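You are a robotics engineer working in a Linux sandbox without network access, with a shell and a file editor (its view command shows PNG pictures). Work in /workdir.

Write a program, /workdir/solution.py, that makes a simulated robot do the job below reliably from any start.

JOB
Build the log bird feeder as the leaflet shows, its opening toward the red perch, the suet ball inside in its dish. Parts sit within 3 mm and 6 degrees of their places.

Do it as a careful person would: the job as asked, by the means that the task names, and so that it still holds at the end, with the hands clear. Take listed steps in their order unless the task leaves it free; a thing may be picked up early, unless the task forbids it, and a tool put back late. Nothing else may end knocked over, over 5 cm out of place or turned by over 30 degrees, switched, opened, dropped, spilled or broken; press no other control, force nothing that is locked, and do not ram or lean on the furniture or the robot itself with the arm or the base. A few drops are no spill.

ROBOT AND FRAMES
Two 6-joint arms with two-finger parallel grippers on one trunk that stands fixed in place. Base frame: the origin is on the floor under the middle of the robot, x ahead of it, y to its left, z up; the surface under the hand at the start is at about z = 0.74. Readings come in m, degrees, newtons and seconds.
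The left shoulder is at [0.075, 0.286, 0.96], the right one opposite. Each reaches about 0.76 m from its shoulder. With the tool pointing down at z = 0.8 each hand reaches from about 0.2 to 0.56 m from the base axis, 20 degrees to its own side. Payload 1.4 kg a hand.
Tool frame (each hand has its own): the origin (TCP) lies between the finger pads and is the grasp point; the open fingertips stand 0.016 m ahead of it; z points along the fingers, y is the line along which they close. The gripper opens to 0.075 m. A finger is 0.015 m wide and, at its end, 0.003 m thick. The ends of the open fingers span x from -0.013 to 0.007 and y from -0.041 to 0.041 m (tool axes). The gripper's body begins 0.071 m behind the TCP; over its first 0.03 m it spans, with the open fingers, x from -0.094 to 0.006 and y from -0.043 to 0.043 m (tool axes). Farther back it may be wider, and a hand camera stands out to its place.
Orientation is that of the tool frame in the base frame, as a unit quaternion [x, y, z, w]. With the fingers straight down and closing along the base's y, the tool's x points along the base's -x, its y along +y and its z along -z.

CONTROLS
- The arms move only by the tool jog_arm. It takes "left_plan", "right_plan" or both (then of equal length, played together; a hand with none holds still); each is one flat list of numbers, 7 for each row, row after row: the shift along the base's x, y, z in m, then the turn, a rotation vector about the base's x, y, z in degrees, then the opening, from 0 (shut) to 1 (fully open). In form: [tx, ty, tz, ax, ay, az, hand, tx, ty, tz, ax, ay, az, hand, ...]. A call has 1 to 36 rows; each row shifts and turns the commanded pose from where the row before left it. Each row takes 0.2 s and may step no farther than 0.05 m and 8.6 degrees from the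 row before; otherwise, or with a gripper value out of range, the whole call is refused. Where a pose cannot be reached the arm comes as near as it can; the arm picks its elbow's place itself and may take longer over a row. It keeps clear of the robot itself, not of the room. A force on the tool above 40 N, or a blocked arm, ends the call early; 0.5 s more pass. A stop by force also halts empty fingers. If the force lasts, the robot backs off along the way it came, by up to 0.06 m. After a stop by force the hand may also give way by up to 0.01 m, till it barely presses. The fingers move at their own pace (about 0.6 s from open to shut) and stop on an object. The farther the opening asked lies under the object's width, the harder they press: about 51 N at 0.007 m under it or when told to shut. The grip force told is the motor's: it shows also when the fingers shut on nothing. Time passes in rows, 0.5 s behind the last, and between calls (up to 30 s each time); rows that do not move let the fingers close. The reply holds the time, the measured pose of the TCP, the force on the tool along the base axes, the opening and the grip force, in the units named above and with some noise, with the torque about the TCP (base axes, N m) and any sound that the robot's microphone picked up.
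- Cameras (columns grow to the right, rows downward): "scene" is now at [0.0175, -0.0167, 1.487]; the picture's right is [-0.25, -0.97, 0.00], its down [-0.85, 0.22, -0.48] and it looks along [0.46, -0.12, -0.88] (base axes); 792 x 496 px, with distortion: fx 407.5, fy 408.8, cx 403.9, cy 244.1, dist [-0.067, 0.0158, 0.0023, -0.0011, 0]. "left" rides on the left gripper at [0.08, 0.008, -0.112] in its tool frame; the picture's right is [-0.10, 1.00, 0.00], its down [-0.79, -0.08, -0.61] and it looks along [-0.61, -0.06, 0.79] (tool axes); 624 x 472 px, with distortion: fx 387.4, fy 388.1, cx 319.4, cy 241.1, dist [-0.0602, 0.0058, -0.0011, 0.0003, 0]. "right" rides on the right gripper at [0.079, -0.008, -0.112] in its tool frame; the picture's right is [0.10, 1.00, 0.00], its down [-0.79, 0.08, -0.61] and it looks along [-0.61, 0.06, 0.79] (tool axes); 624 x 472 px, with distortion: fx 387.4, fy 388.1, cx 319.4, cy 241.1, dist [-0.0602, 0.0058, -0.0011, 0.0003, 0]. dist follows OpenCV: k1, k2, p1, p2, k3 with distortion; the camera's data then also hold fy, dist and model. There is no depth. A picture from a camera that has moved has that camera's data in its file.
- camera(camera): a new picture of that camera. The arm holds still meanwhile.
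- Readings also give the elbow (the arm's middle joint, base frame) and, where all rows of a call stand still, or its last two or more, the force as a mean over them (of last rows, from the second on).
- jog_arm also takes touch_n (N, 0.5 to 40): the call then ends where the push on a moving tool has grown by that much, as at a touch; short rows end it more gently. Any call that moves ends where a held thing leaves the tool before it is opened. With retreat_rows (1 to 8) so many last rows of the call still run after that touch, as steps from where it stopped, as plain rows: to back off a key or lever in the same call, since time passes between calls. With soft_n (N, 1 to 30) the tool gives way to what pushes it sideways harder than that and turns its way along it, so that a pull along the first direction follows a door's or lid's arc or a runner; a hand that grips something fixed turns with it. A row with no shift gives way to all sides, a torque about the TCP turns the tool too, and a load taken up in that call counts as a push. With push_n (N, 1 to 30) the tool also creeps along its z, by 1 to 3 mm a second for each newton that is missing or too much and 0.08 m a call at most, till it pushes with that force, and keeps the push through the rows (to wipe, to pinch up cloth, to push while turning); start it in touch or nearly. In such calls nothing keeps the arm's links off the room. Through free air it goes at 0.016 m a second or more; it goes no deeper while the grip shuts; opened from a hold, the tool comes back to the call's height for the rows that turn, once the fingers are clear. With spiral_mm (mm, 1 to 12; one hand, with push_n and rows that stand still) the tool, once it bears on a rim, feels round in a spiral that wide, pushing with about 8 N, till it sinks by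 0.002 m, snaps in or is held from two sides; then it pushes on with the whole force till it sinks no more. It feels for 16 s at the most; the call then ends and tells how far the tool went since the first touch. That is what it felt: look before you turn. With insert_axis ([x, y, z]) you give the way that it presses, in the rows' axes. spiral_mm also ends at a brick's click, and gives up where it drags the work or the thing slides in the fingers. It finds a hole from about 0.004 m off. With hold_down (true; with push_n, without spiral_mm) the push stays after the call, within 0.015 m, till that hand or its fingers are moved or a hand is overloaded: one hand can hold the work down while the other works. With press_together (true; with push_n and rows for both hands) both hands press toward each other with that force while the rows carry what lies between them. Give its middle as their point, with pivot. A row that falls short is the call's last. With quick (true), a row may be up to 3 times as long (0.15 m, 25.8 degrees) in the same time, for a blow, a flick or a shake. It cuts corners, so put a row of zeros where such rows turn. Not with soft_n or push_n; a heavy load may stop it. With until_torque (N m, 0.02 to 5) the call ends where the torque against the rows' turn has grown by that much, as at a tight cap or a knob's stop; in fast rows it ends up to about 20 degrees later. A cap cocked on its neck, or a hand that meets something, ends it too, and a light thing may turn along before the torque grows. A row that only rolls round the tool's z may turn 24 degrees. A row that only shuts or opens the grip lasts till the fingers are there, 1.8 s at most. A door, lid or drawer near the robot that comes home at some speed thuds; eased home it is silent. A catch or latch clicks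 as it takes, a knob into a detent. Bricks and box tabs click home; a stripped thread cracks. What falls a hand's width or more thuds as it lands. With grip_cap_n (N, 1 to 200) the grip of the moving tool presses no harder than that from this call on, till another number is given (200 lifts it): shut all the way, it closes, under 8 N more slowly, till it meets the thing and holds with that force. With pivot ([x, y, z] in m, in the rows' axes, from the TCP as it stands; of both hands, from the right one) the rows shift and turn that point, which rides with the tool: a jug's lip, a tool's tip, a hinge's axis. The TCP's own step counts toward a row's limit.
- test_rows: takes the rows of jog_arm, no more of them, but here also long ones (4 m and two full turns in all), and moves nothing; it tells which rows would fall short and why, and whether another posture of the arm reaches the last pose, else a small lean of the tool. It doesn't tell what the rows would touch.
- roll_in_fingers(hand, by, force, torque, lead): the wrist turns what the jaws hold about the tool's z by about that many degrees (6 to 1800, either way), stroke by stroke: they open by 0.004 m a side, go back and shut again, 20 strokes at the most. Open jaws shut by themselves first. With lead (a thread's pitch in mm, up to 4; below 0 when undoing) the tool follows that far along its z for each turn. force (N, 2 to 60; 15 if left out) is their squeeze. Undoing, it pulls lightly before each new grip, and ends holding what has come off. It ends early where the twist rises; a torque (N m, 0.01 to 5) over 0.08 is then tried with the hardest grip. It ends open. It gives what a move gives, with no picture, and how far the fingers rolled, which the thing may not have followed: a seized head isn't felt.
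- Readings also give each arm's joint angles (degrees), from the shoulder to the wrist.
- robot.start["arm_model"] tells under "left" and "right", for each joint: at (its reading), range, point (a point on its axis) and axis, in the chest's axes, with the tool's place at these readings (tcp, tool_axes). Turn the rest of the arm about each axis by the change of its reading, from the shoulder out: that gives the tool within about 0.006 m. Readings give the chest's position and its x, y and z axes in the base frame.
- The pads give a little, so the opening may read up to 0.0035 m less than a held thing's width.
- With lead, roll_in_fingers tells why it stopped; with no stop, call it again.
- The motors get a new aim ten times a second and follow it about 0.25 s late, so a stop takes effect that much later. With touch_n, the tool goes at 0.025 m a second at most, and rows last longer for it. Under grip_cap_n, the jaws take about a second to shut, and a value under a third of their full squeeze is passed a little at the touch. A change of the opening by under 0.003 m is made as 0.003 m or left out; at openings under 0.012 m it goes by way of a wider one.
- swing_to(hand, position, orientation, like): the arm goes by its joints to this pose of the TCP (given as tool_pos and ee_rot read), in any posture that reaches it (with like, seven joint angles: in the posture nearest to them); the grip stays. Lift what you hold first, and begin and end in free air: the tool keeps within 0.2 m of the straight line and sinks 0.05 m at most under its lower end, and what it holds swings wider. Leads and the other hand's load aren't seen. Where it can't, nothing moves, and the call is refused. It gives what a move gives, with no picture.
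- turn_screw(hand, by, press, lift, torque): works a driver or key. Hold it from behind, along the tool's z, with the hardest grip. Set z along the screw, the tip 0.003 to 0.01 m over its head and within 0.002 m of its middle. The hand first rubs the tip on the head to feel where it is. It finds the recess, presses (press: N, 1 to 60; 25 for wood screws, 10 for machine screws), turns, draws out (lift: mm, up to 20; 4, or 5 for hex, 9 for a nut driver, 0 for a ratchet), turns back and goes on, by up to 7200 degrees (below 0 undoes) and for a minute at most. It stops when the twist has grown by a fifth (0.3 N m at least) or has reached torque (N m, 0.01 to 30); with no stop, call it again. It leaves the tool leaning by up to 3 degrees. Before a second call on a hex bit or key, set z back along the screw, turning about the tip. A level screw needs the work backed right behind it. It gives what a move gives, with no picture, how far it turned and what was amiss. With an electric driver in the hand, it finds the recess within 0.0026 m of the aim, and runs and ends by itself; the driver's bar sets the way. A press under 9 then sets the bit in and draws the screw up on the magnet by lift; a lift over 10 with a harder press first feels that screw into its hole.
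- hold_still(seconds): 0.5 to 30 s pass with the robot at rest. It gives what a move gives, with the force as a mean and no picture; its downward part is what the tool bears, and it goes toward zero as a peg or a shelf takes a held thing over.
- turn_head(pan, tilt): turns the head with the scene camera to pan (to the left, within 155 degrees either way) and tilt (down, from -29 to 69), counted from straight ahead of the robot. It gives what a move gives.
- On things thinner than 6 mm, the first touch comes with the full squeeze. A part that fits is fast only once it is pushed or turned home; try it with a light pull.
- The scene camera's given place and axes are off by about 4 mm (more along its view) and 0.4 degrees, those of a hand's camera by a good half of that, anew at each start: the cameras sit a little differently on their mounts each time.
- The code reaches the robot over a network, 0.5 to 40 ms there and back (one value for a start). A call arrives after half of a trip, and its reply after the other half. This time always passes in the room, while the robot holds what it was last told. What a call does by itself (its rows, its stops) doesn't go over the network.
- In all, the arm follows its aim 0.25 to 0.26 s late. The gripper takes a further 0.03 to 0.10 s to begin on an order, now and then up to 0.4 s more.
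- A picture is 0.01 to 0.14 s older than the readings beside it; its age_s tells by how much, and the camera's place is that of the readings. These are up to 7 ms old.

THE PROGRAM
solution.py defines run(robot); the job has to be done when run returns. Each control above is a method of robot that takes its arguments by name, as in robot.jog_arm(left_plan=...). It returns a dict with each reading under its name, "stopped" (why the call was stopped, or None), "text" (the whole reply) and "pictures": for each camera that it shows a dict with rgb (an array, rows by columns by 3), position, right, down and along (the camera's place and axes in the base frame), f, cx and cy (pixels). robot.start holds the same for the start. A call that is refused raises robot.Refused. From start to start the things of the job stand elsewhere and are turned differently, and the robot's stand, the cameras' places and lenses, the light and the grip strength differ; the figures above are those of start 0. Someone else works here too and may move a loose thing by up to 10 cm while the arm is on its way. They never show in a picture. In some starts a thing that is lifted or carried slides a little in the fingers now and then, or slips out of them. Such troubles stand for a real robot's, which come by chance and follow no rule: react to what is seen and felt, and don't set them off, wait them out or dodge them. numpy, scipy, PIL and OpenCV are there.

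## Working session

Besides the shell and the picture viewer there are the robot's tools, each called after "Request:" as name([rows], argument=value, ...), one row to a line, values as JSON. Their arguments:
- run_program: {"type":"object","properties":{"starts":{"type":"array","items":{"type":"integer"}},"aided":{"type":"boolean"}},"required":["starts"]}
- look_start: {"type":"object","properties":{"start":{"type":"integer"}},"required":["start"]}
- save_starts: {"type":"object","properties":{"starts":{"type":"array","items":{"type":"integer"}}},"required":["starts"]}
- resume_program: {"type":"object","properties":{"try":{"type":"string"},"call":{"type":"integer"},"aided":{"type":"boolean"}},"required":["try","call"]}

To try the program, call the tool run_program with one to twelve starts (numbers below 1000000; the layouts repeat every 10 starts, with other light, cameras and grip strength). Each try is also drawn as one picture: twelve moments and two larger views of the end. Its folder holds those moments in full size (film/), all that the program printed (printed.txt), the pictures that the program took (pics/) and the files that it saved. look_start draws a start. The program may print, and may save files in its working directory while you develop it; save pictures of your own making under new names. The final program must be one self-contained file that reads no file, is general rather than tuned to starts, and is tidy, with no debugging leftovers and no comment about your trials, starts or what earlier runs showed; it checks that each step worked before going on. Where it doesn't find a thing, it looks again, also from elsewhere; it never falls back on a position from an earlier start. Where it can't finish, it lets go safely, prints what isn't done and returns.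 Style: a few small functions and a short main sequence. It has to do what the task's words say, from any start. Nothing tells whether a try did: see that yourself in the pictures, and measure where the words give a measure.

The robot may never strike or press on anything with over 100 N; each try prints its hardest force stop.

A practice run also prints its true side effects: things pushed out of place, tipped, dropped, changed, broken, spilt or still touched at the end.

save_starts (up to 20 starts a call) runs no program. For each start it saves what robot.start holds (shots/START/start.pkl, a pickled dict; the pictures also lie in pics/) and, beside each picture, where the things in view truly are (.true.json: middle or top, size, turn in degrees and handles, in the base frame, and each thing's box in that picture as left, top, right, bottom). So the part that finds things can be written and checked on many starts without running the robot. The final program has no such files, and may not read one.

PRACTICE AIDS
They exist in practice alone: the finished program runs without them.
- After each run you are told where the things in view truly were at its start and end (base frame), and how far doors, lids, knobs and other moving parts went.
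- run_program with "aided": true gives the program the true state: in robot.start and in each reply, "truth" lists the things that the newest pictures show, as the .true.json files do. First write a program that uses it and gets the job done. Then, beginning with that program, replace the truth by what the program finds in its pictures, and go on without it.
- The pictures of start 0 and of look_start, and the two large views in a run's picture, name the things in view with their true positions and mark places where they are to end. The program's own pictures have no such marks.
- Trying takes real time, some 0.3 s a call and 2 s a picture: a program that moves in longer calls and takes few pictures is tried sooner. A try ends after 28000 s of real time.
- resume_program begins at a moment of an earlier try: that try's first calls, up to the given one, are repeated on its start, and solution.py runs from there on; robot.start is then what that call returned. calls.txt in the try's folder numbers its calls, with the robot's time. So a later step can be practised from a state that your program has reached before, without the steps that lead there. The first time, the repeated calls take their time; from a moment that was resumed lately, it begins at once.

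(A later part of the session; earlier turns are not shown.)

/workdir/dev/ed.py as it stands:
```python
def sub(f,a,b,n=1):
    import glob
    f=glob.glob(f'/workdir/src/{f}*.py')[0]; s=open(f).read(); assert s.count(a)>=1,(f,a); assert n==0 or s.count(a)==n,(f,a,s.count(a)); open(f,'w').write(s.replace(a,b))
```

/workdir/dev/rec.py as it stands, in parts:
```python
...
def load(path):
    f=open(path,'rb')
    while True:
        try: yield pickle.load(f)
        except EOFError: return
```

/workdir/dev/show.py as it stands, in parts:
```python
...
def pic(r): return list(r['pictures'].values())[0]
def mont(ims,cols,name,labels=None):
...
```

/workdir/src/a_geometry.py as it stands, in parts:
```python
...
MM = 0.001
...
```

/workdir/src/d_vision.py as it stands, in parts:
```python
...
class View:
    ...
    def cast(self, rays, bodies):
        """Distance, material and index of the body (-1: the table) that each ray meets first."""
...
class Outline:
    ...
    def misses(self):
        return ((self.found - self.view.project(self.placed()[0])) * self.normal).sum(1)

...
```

```bash
cd /workdir; cat src/h_work.py; cat dev/tracer.py dev/build.py dev/lib.py dev/ed.py dev/rec.py
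```

```text
# ---------------------------------------------------------------- what the robot knows of the table

COLOUR_GROUPS = [["leaflet"], ["base"], ["roof"] * 2, ["ridge"], ["long"] * 3 + ["stub"] * 2,
                 ["gable"] * 2 + ["cross"] * 4 + ["ball"], ["turret"], ["dish"]]
SEATED_SPREAD = spread([0.6, 0.6, 0.3], [0.6, 0.3, 0.5])
HELD_SPREAD = spread([1, 0.2, 1], [0.4, 1, 0.4])
SLID_SPREAD = spread([6, 0.3, 6], [0.8, 10, 0.8])


class Bench:
    """The two arms, the things on the table, and the looks that keep their poses up to date."""

    def __init__(self, robot):
        self.robot, self.arms = robot, [Arm(robot, side) for side in SIDE]
        self.things, self.table, self.outlines = [], None, []

    def of_kind(self, kind):
        return [thing for thing in self.things if thing.kind == kind and not thing.parent]

    def ground(self, without=(), also=()):
        return Ground(self.table, [thing for thing in self.things if thing not in without] + list(also))

    def route(self, arm, posture):
        other = next(other for other in self.arms if other is not arm)
        return way_to(arm, posture, self.ground([arm.held], other.bodies))

    def park(self, arm):
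        aside = np.array([SIDE[arm.side] * 80, 0, 103, 68, 0, 0]) * DEG
        if length(arm.aim - aside) > 0.1:
            arm.follow([aside] if self.table is None else self.route(arm, aside))

    def head_view(self):
        picture = self.robot.camera(camera="scene")["pictures"]["scene"]
        return View(picture, Body(camera_pose(picture)))

    def survey(self):
        """Looks over the table with the arms out of the way, and turns the head while something is missing."""
        for arm in self.arms:
            self.park(arm)
        pan, tilt = self.robot.start["head pan, tilt"]
        if not self.take_stock(self.head_view()):
            for aside in (-20, 20):
                self.robot.turn_head(pan=pan + aside, tilt=tilt - 5)
                self.take_stock(self.head_view())
            self.robot.turn_head(pan=pan, tilt=tilt)

    def take_stock(self, view):
        """Forgets what is no longer in its place, searches for what is missing and tells whether all is found."""
        if self.table is None:
            self.table = on_plane(view, cloth_outline(view))[:, :2]
        limbs = [body for arm in self.arms for body in arm.bodies]
        loose = [thing for thing in self.things if not thing.parent]
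        if loose:
            self.outlines = fit([view], self.things, {t: (t.local, flat_spread(t.local, 3, 3)) for t in loose}, (4, 2), limbs)[0]
            self.things = [t for t in self.things if t.parent or t.kind in ("base", "leaflet") or self.seen(t, 0.42)]
        search, complete = Search(view, self.things + limbs), True
        for group in COLOUR_GROUPS:
            missing = list((Counter(group) - Counter(thing.kind for thing in self.things)).elements())
            found = search.find(missing)
            self.things += found
            complete &= len(found) == len(missing)
            if group == ["leaflet"]:
                search.keep_within(cloth_outline(view))
        for thing in self.things:
            if not thing.parent and thing.kind != "base":
                thing.prior = thing.local, flat_spread(thing.local, 3, 0.2 / thing.shape.high[0])
        return complete

    def support(self, things):
        shares, amounts = np.array([outline.support(things) for outline in self.outlines]).T
        return shares @ amounts / (amounts.sum() + 1e-6), amounts.sum()

    def seen(self, thing, share=0.28):
        """Whether the last look agrees with the thing's pose, or had no view of it."""
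        found, amount = self.support([thing])
        return found > share or amount < 4

    def look(self, *arms):
        """Fits the hands, the held part and the things around them to new pictures."""
        views = [arm.picture() for arm in arms]
        priors = {arm.hand: arm.expect() for arm in arms}
        limbs = [body for arm in self.arms for body in arm.bodies]
        things = [t for t in self.things if any(v.holds(v.project(apply(t.world, t.shape.spots)), -30).any() for v in views)]
        priors.update({body: body.prior for thing in things for body in thing.chain() if body.prior})
        before = {body: body.local for body in priors}

        def attempt(*searches):
            for body, local in before.items():
                body.local = local
            for search in searches:
                align_roughly(*search)
            self.outlines, doubts = fit(views, things, priors, (10, 5, 3, 2), limbs)
            return self.support(things)[0], self.outlines, doubts, {body: body.local for body in priors}

        held = [arm.held for arm in self.arms if arm.held]
        standing = [thing for thing in things if thing not in held]
        best = attempt()
        if self.support(standing)[0] < 0.45 or any(priors[arm.hand][1][:3, :3].trace() > 0.007 ** 2 for arm in arms):
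            searched = attempt(*[(view, standing, arm.hand, priors[arm.hand][1], limbs + held) for arm, view in zip(arms, views)])
            best = max(best, searched, key=lambda result: result[0])
        share, self.outlines, doubts, poses = best
        for body, local in (poses if share > 0.25 else before).items():
            body.local = local
        if share > 0.25:
            for arm in arms:
                arm.learn(doubts[arm.hand])
            for thing in standing:
                if thing.prior and not thing.parent:
                    thing.prior = thing.local, doubts[thing] + flat_spread(thing.local, 0.5, 0.4)

    def get_to_know(self, arm):
        """Looks at the table from several postures to learn the arm's errors."""
        arm.find_fingers()
        near = sorted(self.things, key=lambda thing: length(thing.world[:2, 3] - arm.shoulder[:2, 3]))[:8]
        bearings = sorted(math.atan2(*(thing.world - arm.shoulder)[1::-1, 3]) / DEG for thing in near)
        for posture in ((bearings[4], 30, 80, 62, 0, 0), (bearings[2], 35, 85, 45, 0, 70), (bearings[5], 22, 108, 22, 0, -35)):
            arm.follow(self.route(arm, np.multiply(posture, DEG)))
            self.look(arm)


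# ---------------------------------------------------------------- handling the parts

UP = np.array([0, 0, 1.0])


def stray(points, T, wanted, way):
    """How far points at one pose lie from those at another: the most across a way, and the most along it."""
    apart = apply(T, points) - apply(wanted, points)
    return length(apart - np.outer(apart @ way, way)).max(), (apart @ way).max()


def hover(bench, arm, goal, way, tolerance, helpers=(), first_gap=0.012):
    """Travels to where goal() says, from the given way, and corrects by sight until the hand is there."""
    for attempt in range(5):
        gap = first_gap * (attempt == 0)
        start = pose(way * (gap + 0.015)) @ goal()
        arm.glide(pose(way * gap) @ goal(), start, bench.route(arm, arm.angles_for(start))[:-1] if attempt == 0 else ())
        arm.aim = arm.q + arm.lag
        bench.look(arm, *helpers)
        points = apply(arm.held_pose(), arm.held.shape.corners * 0.7) if arm.held else PAD
        if stray(points, arm.hand.world, goal(), way)[0] < tolerance and not gap:
            return


def close_on(bench, arm, part, hold, approach):
    miss = offset(part.world @ approach, arm.hand.world) * [1, 0, 1, 0, 1, 0]
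    arm.set_grip(0, grip_cap_n={"ball": 4, "dish": 16, "turret": 25}.get(part.kind, 200))
    if arm.opening < hold.width * 0.6:
        arm.set_grip(hold.width + 0.02)
        raise Trouble(f"the fingers missed the {part.kind}")
    arm.held, arm.pinch.local, arm.pinch.prior = part, PINCH, (PINCH, HELD_SPREAD)
    part.local, part.parent, part.prior = inverse(hold.tools @ nudge(miss) @ PINCH), arm.pinch, None


def let_go(arm, way, distance=0.045):
    part, arm.held = arm.held, None
    if part.parent is arm.pinch:
        part.attach(None)
    arm.set_grip(arm.opening + RELEASE_GAP)
    arm.glide(pose(way * distance) @ arm.hand.world, pace=0.3)


def pick_up(bench, arm, part, pick):
    def goal():
        if not bench.seen(part):
            raise Trouble(f"the {part.kind} is not where it was")
        return part.world @ pick.approach

    arm.grip = pick.opening
    hover(bench, arm, lambda: shift(z=0.045) @ goal(), UP, 0.005, first_gap=0)
    for _ in range(3):
        arm.glide(goal(), shift(z=0.04) @ goal(), [arm.angles_for(shift(z=0.04) @ goal())])
        bench.look(arm)
        if stray(PAD, arm.hand.world, goal(), UP)[0] < 0.003:
            break
    close_on(bench, arm, part, pick, pick.approach)
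    arm.glide(shift(z=0.045) @ arm.hand.world, pace=0.3)
    bench.look(arm)


def set_down(bench, arm, place):
    part = arm.held
    hover(bench, arm, lambda: shift(z=0.015) @ place @ inverse(arm.held_pose()), UP, 0.008, first_gap=0)
    arm.glide(place @ inverse(arm.held_pose()))
    let_go(arm, UP)
    part.local = place


def set_in(bench, arm, target, seat, depth):
    """Lowers the held part into its seat, and lets go once it is seen to be in."""
    part, way, base = arm.held, seat[:3, 2], bench.of_kind("base")[0]
    points = part.shape.corners * 0.7
    for _ in range(4):
        hover(bench, arm, lambda: pose(way * (depth + 0.004)) @ target @ inverse(arm.held_pose()), way, 0.0013)
        arm.glide(pose(way * -0.001) @ target @ inverse(arm.held_pose()), pace=0.12)
        bench.look(arm)
        if stray(points, part.world, target, way)[1] < 0.0035:
            break
        arm.glide(pose(way * (depth + 0.01)) @ arm.hand.world)
    else:
        raise Trouble(f"the {part.kind} does not go into its seat")
    from_above = abs(arm.hand.world[:3, 1] @ way) < 0.5
    let_go(arm, way if from_above else -arm.hand.world[:3, 2])
    part.local = min(seat @ symmetries(part.kind), key=lambda T: length(offset(T, part.world)[3:]))
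    part.local = shift(z=-0.01 * (part.kind == "ball")) @ part.local
    part.attach(base)
    part.prior = part.local, spread([3, 3, 0.5], 0.5) if part.kind == "ball" else SEATED_SPREAD
    bench.look(arm)


def hand_over(bench, giver, meeting, hold):
    part, taker = giver.held, next(arm for arm in bench.arms if arm is not giver)
    giver.follow(bench.route(giver, giver.angles_for(meeting @ inverse(giver.held_pose()))), 0.8)
    taker.grip, way = min(hold.width + 0.025, FULL_OPENING), -(part.world @ hold.tools)[:3, 2]
    hover(bench, taker, lambda: part.world @ hold.tools @ shift(z=-0.04), way, 0.0025, [giver], 0.025)
    taker.glide(part.world @ hold.tools)
    bench.look(taker, giver)
    close_on(bench, taker, part, hold, hold.tools)
    let_go(giver, -giver.hand.world[:3, 2], 0.06)
    bench.look(taker, giver)
    bench.park(giver)


def easiest(bench, parts, without=()):
    """Of some parts the one that is easiest to pick up: the cost, the part and each arm's picks."""
    ground = bench.ground(without)
    for skews in (3, 60):
        options = [(part, [(arm, picks_of(part, arm, ground, skews)) for arm in bench.arms]) for part in parts]
        best = min(((min(picks.cost.min(initial=99) for _, picks in each), part, each) for part, each in options), key=lambda o: o[0])
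        if best[0] < 4:
            break
    return best


def in_hand(arm):
    return [(arm, Holds(inverse(arm.held_pose())[None], np.array([arm.opening]), np.zeros(1)))]


def advance(bench, kind, seat, depth):
    """Takes a part one leg toward its seat, and tells whether it is in."""
    holder = next((arm for arm in bench.arms if arm.held), None)
    if not holder:
        bench.survey()
    if not bench.of_kind("base") or not (holder or bench.of_kind(kind)):
        raise Trouble(f"the base or the {kind} is not to be seen")
    seat = bench.of_kind("base")[0].world @ seat
    if not holder:
        _, part, options = easiest(bench, bench.of_kind(kind))
        leg = Journey(kind, seat, bench.arms, bench.ground([part])).next_leg(options)
        if not leg.action:
            raise Trouble(f"the {kind} is out of reach")
        holder = leg.arm
        pick_up(bench, holder, part, leg.hold)
    leg = Journey(kind, seat, bench.arms, bench.ground([holder.held])).next_leg(in_hand(holder))
    if leg.action == "seat":
        set_in(bench, holder, leg.target, seat, depth * MM)
    elif leg.action == "table":
        set_down(bench, holder, leg.target)
    elif leg.action == "hand":
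        hand_over(bench, holder, leg.target, leg.taker_hold)
    else:
        raise Trouble(f"there is no way on with the {kind}")
    return leg.action == "seat"


def install(bench, kind, seat, depth):
    for _ in range(5):
        try:
            if advance(bench, kind, seat, depth):
                return True
        except Trouble as trouble:
            print(f"Trying again: {trouble}")
            return False
    return False


def run(robot):
    bench = Bench(robot)
    bench.survey()
    for arm in bench.arms:
        bench.get_to_know(arm)
        bench.park(arm)
    for done, step in enumerate(STEPS):
        if not install(bench, *step):
            print("Not done:", ", ".join(kind for kind, _, _ in STEPS[done:]))
            break
"""debug wrapper: exec'd after the sources; logs to out.txt, saves overlays and bench state"""
import time,pickle,os,traceback,sys
sys.path.insert(0,'/workdir/dev')
from rec import Rec
np.set_printoptions(precision=1,suppress=True,linewidth=250,floatmode='fixed')
_U=np.array([1e3,1e3,1e3,1/DEG,1/DEG,1/DEG])
_KIND={'pale cross log':'cross','long log':'long','corner stub':'stub','pale gable':'gable','dark ridge beam':'ridge','shingle roof panel':'roof','red bell turret':'turret','green feed dish':'dish','suet ball':'ball','feeder base':'base'}
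class _D: pass
def P(*a): print(f'[{_D.robot.n} {time.time()-_D.t0:.0f}s]',*a,file=_D.out,flush=True)
def _draw(o,s=1.5):
    v=o.view; im=cv2.resize((255*(v.rgb/255)**.7).astype(np.uint8),None,fx=s,fy=s,interpolation=cv2.INTER_CUBIC)
    if len(o.points):
      for p,r in zip(v.project(o.placed()[0]),o.rim): cv2.circle(im,tuple(np.round(((p+.5)*s-.5)*8).astype(int)),7,(0,255,255) if r else (0,0,255),-1,cv2.LINE_AA,3)
    return im
def _f(v): return '('+' '.join(f'{x:.1f}' for x in v)+')'
def _i(v): return '('+' '.join(f'{x:.0f}' for x in v)+')'
def _desc(T): return f"{_i(T[:3,3]*1e3)} tilt{math.degrees(math.acos(np.clip(-T[2,2],-1,1))):.0f} lean{math.degrees(math.asin(np.clip(T[2,1],-1,1))):.0f}"
class _Pk(pickle.Pickler):
    def persistent_id(s,o):
        if o is _D.robot: return 'robot'
        if isinstance(o,Shape): return next(k for k,v in SHAPES.items() if v is o)
        if isinstance(o,(Outline,View)): return 'none'
        if isinstance(o,type) and globals().get(o.__name__) is o: return 'class:'+o.__name__
def _state(b):
    os.makedirs('st',exist_ok=True); _Pk(open(f'st/{_D.robot.n}.pkl','wb')).dump(b)
def load_state(path,robot):
    class Up(pickle.Unpickler):
        def persistent_load(s,i): return robot if i=='robot' else None if i=='none' else globals()[i[6:]] if i.startswith('class:') else SHAPES[i]
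    b=Up(open(path,'rb')).load(); b.outlines=[]; return b
def _wrap(owner,name,before=None,after=None):
    g=globals(); f=getattr(owner,name) if owner else g.get(name)
    if f is None: return
    def w(*a,**k):
        c=before(*a,**k) if before else None
        r=f(*a,**k)
        if after: after(r,c,*a,**k)
        return r
    setattr(owner,name,w) if owner else g.__setitem__(name,w)
def _look_b(b,*arms,**k): _state(b); return [a.hand.local for a in arms],time.process_time()
def _look_a(r,c,b,*arms,**k):
    t=f'  look {"".join(a.side[0] for a in arms)} sup{b.support(b.things)[0]:.2f} '+' '.join('d'+_f(offset(T,a.hand.local)*_U) for T,a in zip(c[0],arms))
    p=_D.part
    if p is not None:
        t+=' part{:.2f}/{:.0f}'.format(*b.support([p]))
        for a in b.arms:
            if a.held: t+=' pinch'+_f(offset(PINCH,a.pinch.local)*_U)
        if _D.goal: t+=' err'+_f(_D.goal()*_U)
        tr=[x for x in (_D.robot.truth or []) if _KIND.get(x['name'])==p.kind]
        if tr and p.parent:
            x=min(tr,key=lambda x:length(x['centre']-p.world[:3,3])); t+=f" T{_i((apply(p.world,p.shape.middle)-x['centre'])*1e3)}"
    P(t,'F'+_i(arms[0].force),f'{time.process_time()-c[1]:.1f}')
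    os.makedirs('o',exist_ok=True)
    for i,o in enumerate(b.outlines): cv2.imwrite(f'o/{_D.robot.n}{"bc"[i-1] if i else ""}.jpg',_draw(o)[...,::-1],[1,85])
def _stock_a(r,c,b,v,*a,**k):
    new=[t for t in b.things if t not in c]; gone=[t for t in c if t not in b.things]
    P('survey',r,len(b.things),'gone',[t.kind for t in gone],'new',[(t.kind,_i(t.world[:3,3]*1e3),round(t.world[2,2],1)) for t in new] if c else len(new))
    os.makedirs('o',exist_ok=True); cv2.imwrite(f'o/{_D.robot.n}.jpg',_draw(Outline(v,b.things),2)[...,::-1],[1,85])
def _stock_b(b,v,*a,**k): _state(b); return list(b.things)
def _pick_b(b,arm,part,pick,*a):
    _D.part=part; W=[None]
    _D.goal=lambda: offset(part.world@(pick.tools if part.parent else pick.approach),arm.hand.world)
    P('PICK',part.kind,arm.side,_desc(part.world@pick.approach),f'c{pick.cost:.1f} at{_i((pick.tools@PINCH)[:3,3]*1e3)} w{pick.width*1e3:.0f} o{pick.opening*1e3:.0f} mis{math.degrees(math.acos(min(1,pick.approach[:3,1]@pick.tools[:3,1]))):.0f} q{_i(arm.angles_for(part.world@pick.approach)/DEG)}')
def _put_b(name):
    def f(b,arm,target,*a):
        p=_D.part=arm.held; _D.goal=lambda: offset(target,p.world); T=target@inverse(arm.held_pose())
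        if name=='HAND': tk=[x for x in b.arms if x is not arm][0]; _D.goal=lambda: offset(p.world@a[0].tools,tk.hand.world); P('taker',_desc(target@a[0].tools),_i(tk.angles_for(target@a[0].tools)/DEG),'at',_i((a[0].tools@PINCH)[:3,3]*1e3))
        P(name,p.kind,arm.side,_desc(T),'q'+_i(arm.angles_for(T)/DEG))
    return f
_wrap(Bench,'look',_look_b,_look_a); _wrap(Bench,'take_stock',_stock_b,_stock_a)
_wrap(None,'pick_up',_pick_b); _wrap(None,'set_in',_put_b('SEAT')); _wrap(None,'set_down',_put_b('DOWN')); _wrap(None,'hand_over',_put_b('HAND'))
_wrap(None,'close_on',None,lambda r,c,b,arm,*a,**k:P(f'  shut {arm.opening*1e3:.1f}',_D.robot.last[arm.side+'_finger_force'],'F'+_i(arm.force)))
_wrap(None,'install',lambda b,*a:(_state(b),P('=== STEP',a[0])))
_run=run; _print=print
def print(*a,**k):
    if 'file' not in k: _print(f'[{_D.robot.n}] !!',*a,file=_D.out,flush=True)
    _print(*a,**k)
def run(robot):
    _D.robot=Rec(robot); _D.t0=time.time(); _D.out=open('out.txt','w'); _D.part=_D.goal=None; _D.robot.log=P
    try: (globals().get('dev_run') or _run)(_D.robot)
    except Exception: P(traceback.format_exc()); raise
    finally: P(f'END robot {_D.robot.spent:.0f}s cpu {time.process_time():.0f}s')
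import glob,sys
src='\n\n'.join(open(f).read().rstrip('\n')+'\n' for f in sorted(glob.glob('/workdir/src/*.py')))
if 'final' not in sys.argv:
    src+='\n\n'+open('/workdir/dev/tracer.py').read()
    for f in sys.argv[1:]: src+='\n'+open(f).read()
open('/workdir/solution.py','w').write(src); compile(src,'s','exec'); print(src.count('\n'),'lines')
import sys,pickle,time,json,glob; sys.path.insert(0,'/workdir/dev')
for f in sorted(glob.glob('/workdir/src/*.py')): exec(compile(open(f).read(),f,'exec'))
from show import *
np.set_printoptions(precision=2,suppress=True,linewidth=190)
U=np.array([1e3,1e3,1e3,1/DEG,1/DEG,1/DEG])
KIND={'pale cross log':'cross','long log':'long','corner stub':'stub','pale gable':'gable','dark ridge beam':'ridge','shingle roof panel':'roof','red bell turret':'turret','green feed dish':'dish','suet ball':'ball'}
def true_parts(s):
    T={}
    for c in ('scene','left','right'):
        for t in json.load(open(f'/workdir/shots/{s%10}/pics/000_{c}.true.json'))['things']: T[tuple(t['centre'])]=(KIND[t['name']],on_table(*t['centre'][:2],t['yaw']))
    return list(T.values())
def draw(o,s=2):
    v=o.view; im=cv2.resize((255*(v.rgb/255)**.7).astype(np.uint8),None,fx=s,fy=s,interpolation=cv2.INTER_CUBIC)
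    at=v.project(o.placed()[0])
    for p,r in zip(at,o.rim): cv2.circle(im,tuple(np.round(((p+.5)*s-.5)*8).astype(int)),8 if s>1.2 else 3,(0,255,255) if r else (0,0,255),-1,cv2.LINE_AA,3)
    return im
def cam_pose(p): return pose(p['position'],Rotation.from_matrix(np.stack([p['right'],p['down'],p['along']],1)).as_matrix())
def sub(f,a,b,n=1):
    import glob
    f=glob.glob(f'/workdir/src/{f}*.py')[0]; s=open(f).read(); assert s.count(a)>=1,(f,a); assert n==0 or s.count(a)==n,(f,a,s.count(a)); open(f,'w').write(s.replace(a,b))
import time,pickle,numpy as np,cv2
class Rec:
    """wraps robot: logs calls, keeps pictures on disk"""
    def __init__(s,robot): s._r=robot; s.start=robot.start; s.Refused=robot.Refused; s.n=0; s.f=open('rec.pkl','wb'); s.spent=0; s.last=robot.start; s.truth=robot.start.get('truth'); pickle.dump(('start',{},robot.start),s.f)
    def __getattr__(s,name):
        def call(**k):
            t=time.time(); r=getattr(s._r,name)(**k); s.n+=1; s.spent+=time.time()-t
            if name!='camera': s.last=r
            else: s.truth=r.get('truth')
            odd={a:b for a,b in r.items() if b and not a.startswith(('left','right','chest','head')) and a not in('text','clock','truth','pictures','taken')}
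            if odd and 'log' in s.__dict__: s.log('  ROBOT',name,odd)
            pickle.dump((name,k,r),s.f); s.f.flush(); return r
        return call
def load(path):
    f=open(path,'rb')
    while True:
        try: yield pickle.load(f)
        except EOFError: return
```

```bash
cd /workdir; ls runs view dev
```

```text
dev:
__pycache__
armerr.py
armerr2.py
armerr3.py
build.py
calib_shapes.py
col1.py
det.py
dims.pkl
dims.py
ed.py
exp.py
fing.pkl
fing.py
geo.py
kin.py
layouts.pkl
lib.py
mont.py
plan.py
reach.py
rec.py
rect.py
scenes.pkl
show.py
t.py
tracer.py

runs:
002_start1
003_start2
004_start2
005_start2
006_start2
007_start2
008_start2
009_start0
009_start1
009_start2
009_start3
009_start4
009_start5
009_start6
009_start7
009_start8
009_start9
010_start0

view:
a.png
l0.png
l1.png
l2.png
m0.png
m1.png
```

Request:
run_program(starts=[0,3], aided=true)

```text
start 0: the program ran to its end; ended at 83 s after 46 calls; force stops 0; side effects: none; picture: runs/011_start0/film.png
truly, at the start (base frame, m): pale cross log middle [0.647, -0.247, 0.756], turned -61.0 degrees; pale cross log middle [0.335, -0.08, 0.756], turned 2.0 degrees; pale cross log middle [0.389, 0.029, 0.756], turned -17.0 degrees; pale cross log middle [0.503, 0.221, 0.756], turned 2.0 degrees; long log middle [0.504, -0.393, 0.756], turned 11.0 degrees; long log middle [0.246, -0.298, 0.756], turned -100.0 degrees; long log middle [0.384, -0.454, 0.756], turned -6.0 degrees; corner stub middle [0.496, -0.58, 0.756], turned 37.0 degrees; corner stub middle [0.41, -0.555, 0.756], turned 118.0 degrees; pale gable middle [0.571, 0.071, 0.764], turned -81.0 degrees; pale gable middle [0.675, 0.045, 0.764], turned -91.0 degrees; dark ridge beam middle [0.525, -0.502,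 0.762], turned 0.0 degrees; shingle roof panel middle [0.352, 0.196, 0.75], turned -78.0 degrees; shingle roof panel middle [0.554, -0.671, 0.75], turned -178.0 degrees; red bell turret middle [0.724, -0.537, 0.773], turned 122.0 degrees; green feed dish middle [0.65, -0.097, 0.75], turned -168.0 degrees
truly, at the end (base frame, m): pale cross log middle [0.647, -0.247, 0.756], turned -61.0 degrees; pale cross log middle [0.335, -0.08, 0.756], turned 2.0 degrees; pale cross log middle [0.389, 0.029, 0.756], turned -17.0 degrees; pale cross log middle [0.503, 0.221, 0.756], turned 2.0 degrees; long log middle [0.504, -0.393, 0.756], turned 11.0 degrees; long log middle [0.246, -0.298, 0.756], turned -100.0 degrees; long log middle [0.384, -0.454, 0.756], turned -6.0 degrees; corner stub middle [0.496, -0.58, 0.756], turned 37.0 degrees; corner stub middle [0.41, -0.555, 0.756], turned 118.0 degrees; pale gable middle [0.571, 0.071, 0.764], turned -81.0 degrees; pale gable middle [0.675, 0.045, 0.764], turned -91.0 degrees; dark ridge beam middle [0.525, -0.502, 0.762], turned 0.0 degrees; shingle roof panel middle [0.352, 0.196, 0.75], turned -78.0 degrees; shingle roof panel middle [0.554, -0.671, 0.75], turned -178.0 degrees; red bell turret middle [0.724, -0.537, 0.773], turned 122.0 degrees; green feed dish middle [0.503, -0.201, 0.772], turned 180.0 degrees
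Trying again: the ball is not where it was
Not done: ball, cross, cross, long, stub, stub, cross, cross, long, long, gable, gable, ridge, roof, roof, turret

start 3: the program ran to its end; ended at 48 s after 22 calls; force stops 0; side effects: none; picture: runs/011_start3/film.png
truly, at the start (base frame, m): pale cross log middle [0.315, -0.173, 0.756], turned -144.0 degrees; pale cross log middle [0.503, -0.04, 0.756], turned -6.0 degrees; pale cross log middle [0.45, 0.055, 0.756], turned -14.0 degrees; pale cross log middle [0.465, 0.105, 0.756], turned 0.0 degrees; long log middle [0.317, -0.46, 0.756], turned 6.0 degrees; long log middle [0.514, -0.382, 0.756], turned 12.0 degrees; long log middle [0.691, -0.562, 0.756], turned 108.0 degrees; corner stub middle [0.404, -0.54, 0.756], turned -8.0 degrees; corner stub middle [0.541, -0.607, 0.756], turned -142.0 degrees; pale gable middle [0.601, 0.304, 0.764], turned 0.0 degrees; pale gable middle [0.637, 0.043, 0.764], turned 153.0 degrees; dark ridge beam middle [0.515, -0.5, 0.762], turned 0.0 degrees; shingle roof panel middle [0.502, 0.2, 0.75], turned 11.0 degrees; shingle roof panel middle [0.382, -0.668, 0.75], turned 149.0 degrees; red bell turret middle [0.309, -0.336, 0.773], turned 141.0 degrees; green feed dish middle [0.642, -0.221, 0.75], turned 154.0 degrees
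truly, at the end (base frame, m): pale cross log middle [0.315, -0.173, 0.756], turned -144.0 degrees; pale cross log middle [0.503, -0.04, 0.756], turned -6.0 degrees; pale cross log middle [0.45, 0.055, 0.756], turned -14.0 degrees; pale cross log middle [0.465, 0.105, 0.756], turned 0.0 degrees; long log middle [0.317, -0.46, 0.756], turned 6.0 degrees; long log middle [0.514, -0.382, 0.756], turned 12.0 degrees; long log middle [0.691, -0.562, 0.756], turned 108.0 degrees; corner stub middle [0.404, -0.54, 0.756], turned -8.0 degrees; corner stub middle [0.541, -0.607, 0.756], turned -142.0 degrees; pale gable middle [0.601, 0.304, 0.764], turned 0.0 degrees; pale gable middle [0.637, 0.043, 0.764], turned 153.0 degrees; dark ridge beam middle [0.515, -0.5, 0.762], turned 0.0 degrees; shingle roof panel middle [0.502, 0.2, 0.75], turned 11.0 degrees; shingle roof panel middle [0.382, -0.668, 0.75], turned 149.0 degrees; red bell turret middle [0.309, -0.336, 0.773], turned 141.0 degrees; green feed dish middle [0.642, -0.221, 0.75], turned 154.0 degrees
Trying again: the dish is not where it was
Not done: dish, ball, cross, cross, long, stub, stub, cross, cross, long, long, gable, gable, ridge, roof, roof, turret
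```

```bash
cd /workdir; cat runs/011_start0/out.txt; cat runs/011_start3/out.txt; ls runs/011_start0/o runs/011_start3/o; cat dev/show.py dev/mont.py
```

```text
[3 10s] survey True 19 gone [] new 19
[6 19s]   look l sup0.72 d(-4.1 11.7 -4.2 -2.7 2.0 1.0) F(-4 2 -2) 0.7
[8 22s]   look l sup0.57 d(3.4 2.2 1.4 -1.0 -0.3 -0.1) F(-0 0 2) 0.6
[10 25s]   look l sup0.69 d(1.4 -0.3 2.5 0.6 -0.2 -0.2) F(4 -2 -2) 0.3
[14 34s]   look r sup0.66 d(-7.3 3.0 1.4 -0.6 3.3 4.3) F(-5 0 -1) 0.6
[16 37s]   look r sup0.56 d(-2.4 -1.2 1.0 -0.8 -0.8 0.5) F(0 0 2) 0.2
[18 39s]   look r sup0.56 d(-0.3 -1.8 3.3 0.5 0.1 -0.7) F(4 -0 -0) 0.2
[19 42s] === STEP dish
[20 44s] survey True 19 gone [] new []
[20 44s] PICK dish right (655 -101 767) tilt36 lean0 c0.6 at(-0 -0 20) w54 o69 mis0 q(18 68 49 25 12 21)
[22 51s]   look r sup0.49 d(0.8 3.2 -2.6 0.5 0.5 0.6) part0.29/74 err(-20.2 6.1 -38.7 1.3 1.2 2.5) F(2 0 1) 0.1
[24 53s]   look r sup0.49 d(-0.1 3.4 1.0 -0.3 0.1 -0.1) part0.30/72 err(-27.0 3.6 -36.6 0.1 -0.1 0.3) F(1 -0 1) 0.1
[26 55s]   look r sup0.42 d(-0.1 -1.1 -0.1 -0.3 0.2 0.3) part0.33/75 err(-1.7 -1.1 -0.5 -0.6 0.2 0.1) F(-2 0 1) 0.3
[27 57s]   shut 53.3 14.6 F(-4 -1 0)
[29 60s]   look r sup0.54 d(2.9 1.5 1.6 0.3 0.2 -0.1) part0.48/75 pinch(-0.3 0.2 -1.2 0.2 0.0 -0.1) err(-1.4 -0.2 0.7 -0.2 0.2 0.1) T(11 1 1) F(-1 1 -2) 0.1
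[29 60s] SEAT dish right (511 -201 789) tilt35 lean0 q(10 31 115 -4 11 20)
[31 64s]   look r sup0.44 d(-2.4 -3.8 -2.5 0.0 -0.8 0.0) part0.29/75 pinch(-0.5 -0.0 -0.9 0.1 -0.0 -0.1) err(-3.3 -0.1 26.0 -0.5 0.1 0.1) T(10 2 -1) F(-1 0 2) 0.2
[33 67s]   look r sup0.44 d(-0.3 -0.6 -0.3 0.1 -0.1 0.0) part0.30/59 pinch(-0.5 -0.0 -1.0 0.0 -0.0 -0.0) err(-1.5 1.3 10.3 -0.3 -0.0 -0.1) T(10 1 -1) F(-0 0 2) 0.2
[35 69s]   look r sup0.45 d(-0.2 -0.1 0.0 0.0 -0.0 0.1) part0.30/59 pinch(-0.7 -0.1 -0.5 0.3 0.0 -0.3) err(-0.1 -0.0 9.6 0.2 0.4 -0.1) T(11 2 -0) F(-0 0 2) 0.2
[37 72s]   look r sup0.42 d(-0.6 1.7 0.2 -0.0 0.0 -0.2) part0.17/49 pinch(-0.7 -0.2 0.0 0.5 0.7 -0.4) err(-0.1 -1.2 -0.4 0.8 0.3 0.1) T(11 2 -1) F(-1 0 3) 0.2
[40 75s]   look r sup0.51 d(1.2 0.5 1.8 -0.1 0.1 -0.0) part0.42/57 err(0.7 0.8 -0.3 -0.2 -0.0 0.0) T(9 1 -0) F(0 0 -3) 0.1
[40 75s] === STEP ball
[42 78s] survey True 19 gone [] new []
[42 79s] PICK ball right (642 -421 768) tilt28 lean0 c0.5 at(-1 0 21) w40 o54 mis0 q(-10 66 52 33 -11 -15)
[44 84s]   look r sup0.56 d(2.1 1.1 -1.0 -0.1 0.8 -0.2) part0.38/16 err(-22.0 4.3 -40.8 2.3 0.6 3.3) F(-2 1 2) 0.1
[46 86s]   look r sup0.43 d(-3.2 -0.8 -0.5 0.1 -0.1 0.2) part0.21/26 err(-5.1 -0.7 0.2 -0.4 -0.0 -0.7) F(-1 1 2) 0.2
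[46] !! Trying again: the ball is not where it was
[46] !! Not done: ball, cross, cross, long, stub, stub, cross, cross, long, long, gable, gable, ridge, roof, roof, turret
[46 86s] END robot 75s cpu 12s
[3 11s] survey True 19 gone [] new 19
[6 20s]   look l sup0.75 d(8.6 12.6 -1.1 0.2 3.6 -3.1) F(-6 2 -2) 0.7
[8 23s]   look l sup0.66 d(0.1 2.8 1.1 -0.5 0.2 0.4) F(-4 3 0) 0.2
[10 26s]   look l sup0.75 d(-0.5 -4.0 2.5 1.2 0.1 -1.9) F(4 -2 -1) 0.4
[14 34s]   look r sup0.66 d(6.7 7.8 -0.4 -1.3 3.1 0.8) F(-5 2 -1) 0.5
[16 37s]   look r sup0.58 d(-4.0 6.0 1.0 -0.6 -0.3 1.1) F(-1 -0 1) 0.2
[18 40s]   look r sup0.65 d(-1.9 -2.1 3.9 0.5 0.5 -3.9) F(4 -1 -1) 0.2
[19 42s] === STEP dish
[20 43s] survey True 19 gone [] new []
[20 44s] PICK dish right (632 -214 768) tilt19 lean0 c1.2 at(2 1 20) w54 o75 mis0 q(9 74 36 47 1 2)
[22 50s]   look r sup0.42 d(13.7 8.4 0.7 0.0 -0.6 1.6) part0.23/65 err(4.3 13.1 -41.2 1.0 -0.0 5.6) F(8 1 -0) 0.2
[22] !! Trying again: the dish is not where it was
[22] !! Not done: dish, ball, cross, cross, long, stub, stub, cross, cross, long, long, gable, gable, ridge, roof, roof, turret
[22 50s] END robot 41s cpu 9s
runs/011_start0/o:
10.jpg
14.jpg
16.jpg
18.jpg
20.jpg
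22.jpg
24.jpg
26.jpg
29.jpg
3.jpg
31.jpg
33.jpg
35.jpg
37.jpg
40.jpg
42.jpg
44.jpg
46.jpg
6.jpg
8.jpg

runs/011_start3/o:
10.jpg
14.jpg
16.jpg
18.jpg
20.jpg
22.jpg
3.jpg
6.jpg
8.jpg
import pickle,numpy as np,cv2
def pic(r): return list(r['pictures'].values())[0]
def mont(ims,cols,name,labels=None):
    ims=[np.ascontiguousarray(i) for i in ims]
    h=max(i.shape[0] for i in ims);w=max(i.shape[1] for i in ims)
    out=np.zeros((h*((len(ims)+cols-1)//cols),w*cols,3),np.uint8)
    for k,i in enumerate(ims):
        if labels is not None: i=i.copy();cv2.putText(i,str(labels[k]),(4,16),0,.55,(255,255,0),1,cv2.LINE_AA)
        out[k//cols*h:k//cols*h+i.shape[0],k%cols*w:k%cols*w+i.shape[1]]=i
    cv2.imwrite(f'/workdir/view/{name}.png',out[...,::-1])
import pickle, numpy as np, cv2, sys
ims=[pickle.load(open(f'shots/{i}/start.pkl','rb'))['pictures']['scene']['rgb'][:400] for i in range(10)]
for k,(a,b) in enumerate([(0,6),(6,10)]):
    s=ims[a:b]
    m=np.vstack([np.hstack(s[i:i+2]) for i in range(0,len(s),2)])
    cv2.imwrite(f'view/m{k}.png',m[...,::-1])
```

```bash
cd /workdir/dev; cat > ov.py <<'E'
"""ov.py RUN_startS call call ... [cols=2] [s=scale] [raw=1] [crop=x0,y0,x1,y1 (in 1.5x px)]"""
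import sys,glob,cv2,numpy as np
from show import *
from rec import load
a=[x for x in sys.argv[1:] if '=' not in x]; k=dict(x.split('=') for x in sys.argv[1:] if '=' in x)
ims=[];lab=[]
for c in a:
    if '_' in c: r,s=c.split('_'); d=f'/workdir/runs/{int(r):03d}_start{s}'; R=None; continue
    if c.endswith('r'):
        if R is None: R={i:pic(x[2])['rgb'] for i,x in enumerate(load(d+'/rec.pkl')) if x[0]=='camera' and f'{i}r' in a}
        im=cv2.resize((255*(R[int(c[:-1])]/255)**.7).astype(np.uint8),None,fx=1.5,fy=1.5,interpolation=cv2.INTER_CUBIC)
    else: im=cv2.imread(f'{d}/o/{c}.jpg')[...,::-1]
    if 'crop' in k: x0,y0,x1,y1=map(int,k['crop'].split(',')); im=im[y0:y1,x0:x1]
    s_=float(k.get('s',.8))*(936/im.shape[1] if im.shape[1]>1000 and len(a)>2 else 1)
    ims.append(cv2.resize(im,None,fx=s_,fy=s_,interpolation=cv2.INTER_AREA if s_<1 else cv2.INTER_CUBIC)); lab.append(f'{s}:{c}')
mont(ims,min(int(k.get('cols',2)),len(ims)),'a',lab)
E
python ov.py 11_0 26 37 44 46 11_3 22 22r
```

```text
(no output)
```

View /workdir/view/a.png

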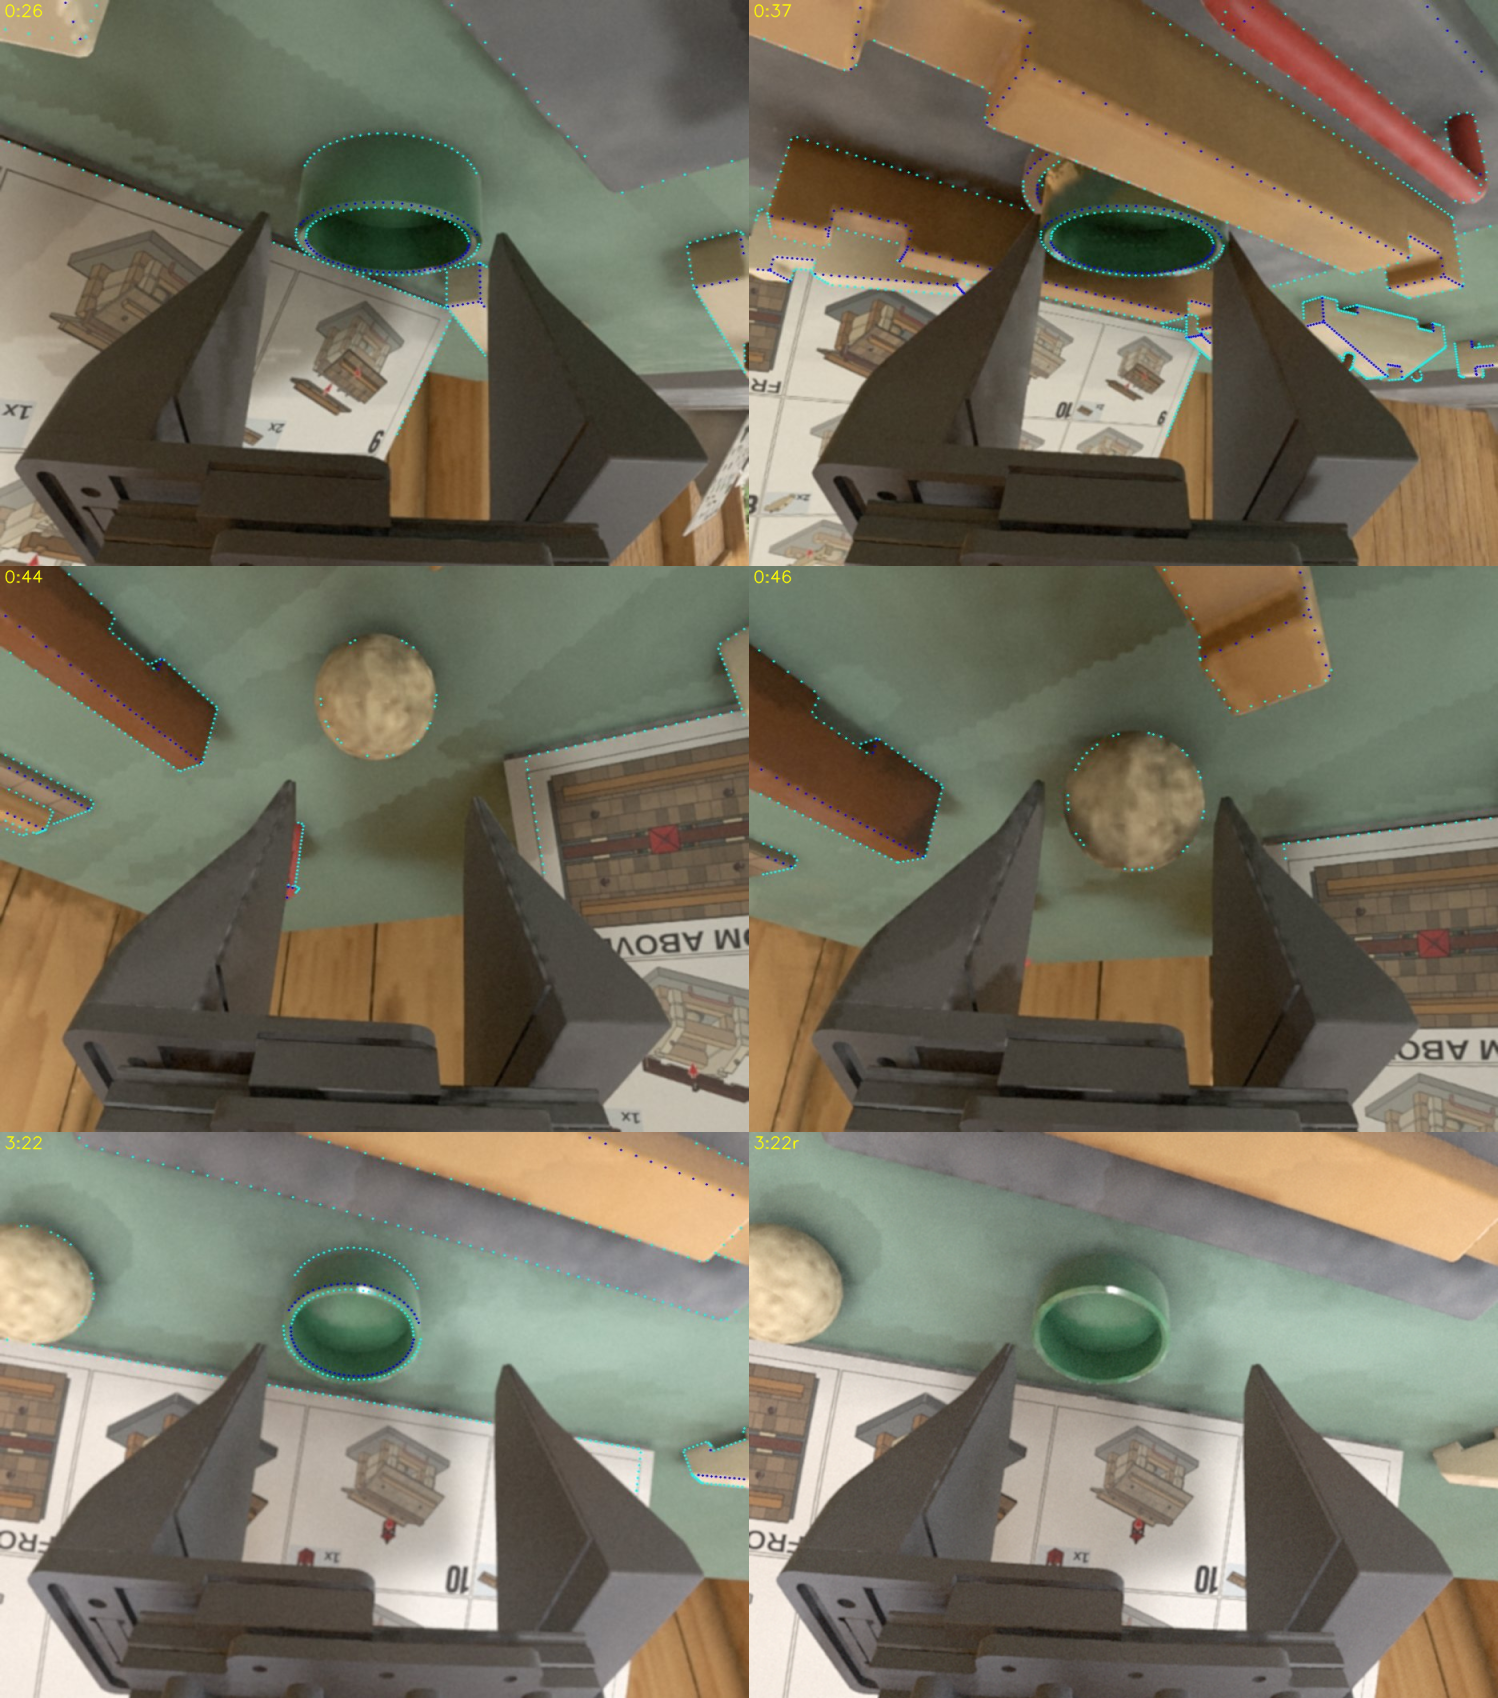

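```bash
cd /workdir/dev; cat > t.py <<'E'
from ed import sub
sub('d_','''        distance, material, _ = (a.reshape(3, -1) for a in view.cast(probes, [*bodies, *screens]))
        clear = (distance > far - 2 * MM - 6 * far / view.focal[0]).all(0) & (material[1] == self.inner)
        clear &= self.rim | (material[2] == self.inner)
''','''        distance, material, owner = (a.reshape(3, -1) for a in view.cast(probes, [*bodies, *screens]))
        free = distance > far - 2 * MM - 6 * far / view.focal[0]
        clear = free[0] & free[2] & (material[1] == self.inner)
        clear &= np.where(self.rim, free[1] | (owner[1] == self.owner), free[1] & (material[2] == self.inner))
''')
sub('d_','rays - 0.3 * out,','rays + 0.3 * out,')
sub('d_','''        self.outer = material[2][clear]
''','''        self.outer, self.slack = material[2][clear], 1.1 + 0.3 * MM * view.focal[0] / far[clear]
''')
sub('d_','np.abs(self.misses()) < 1.3','np.abs(self.misses()) < self.slack')
sub('h_','return found > share or amount < 4','return found > share * FAINT_EDGES.get(thing.kind, 1) or amount < 4')
sub('h_','SEATED_SPREAD =','FAINT_EDGES = {"dish": 0.5, "ball": 0.6}\nSEATED_SPREAD =')
E
python t.py; python build.py
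```

```text
1502 lines
```

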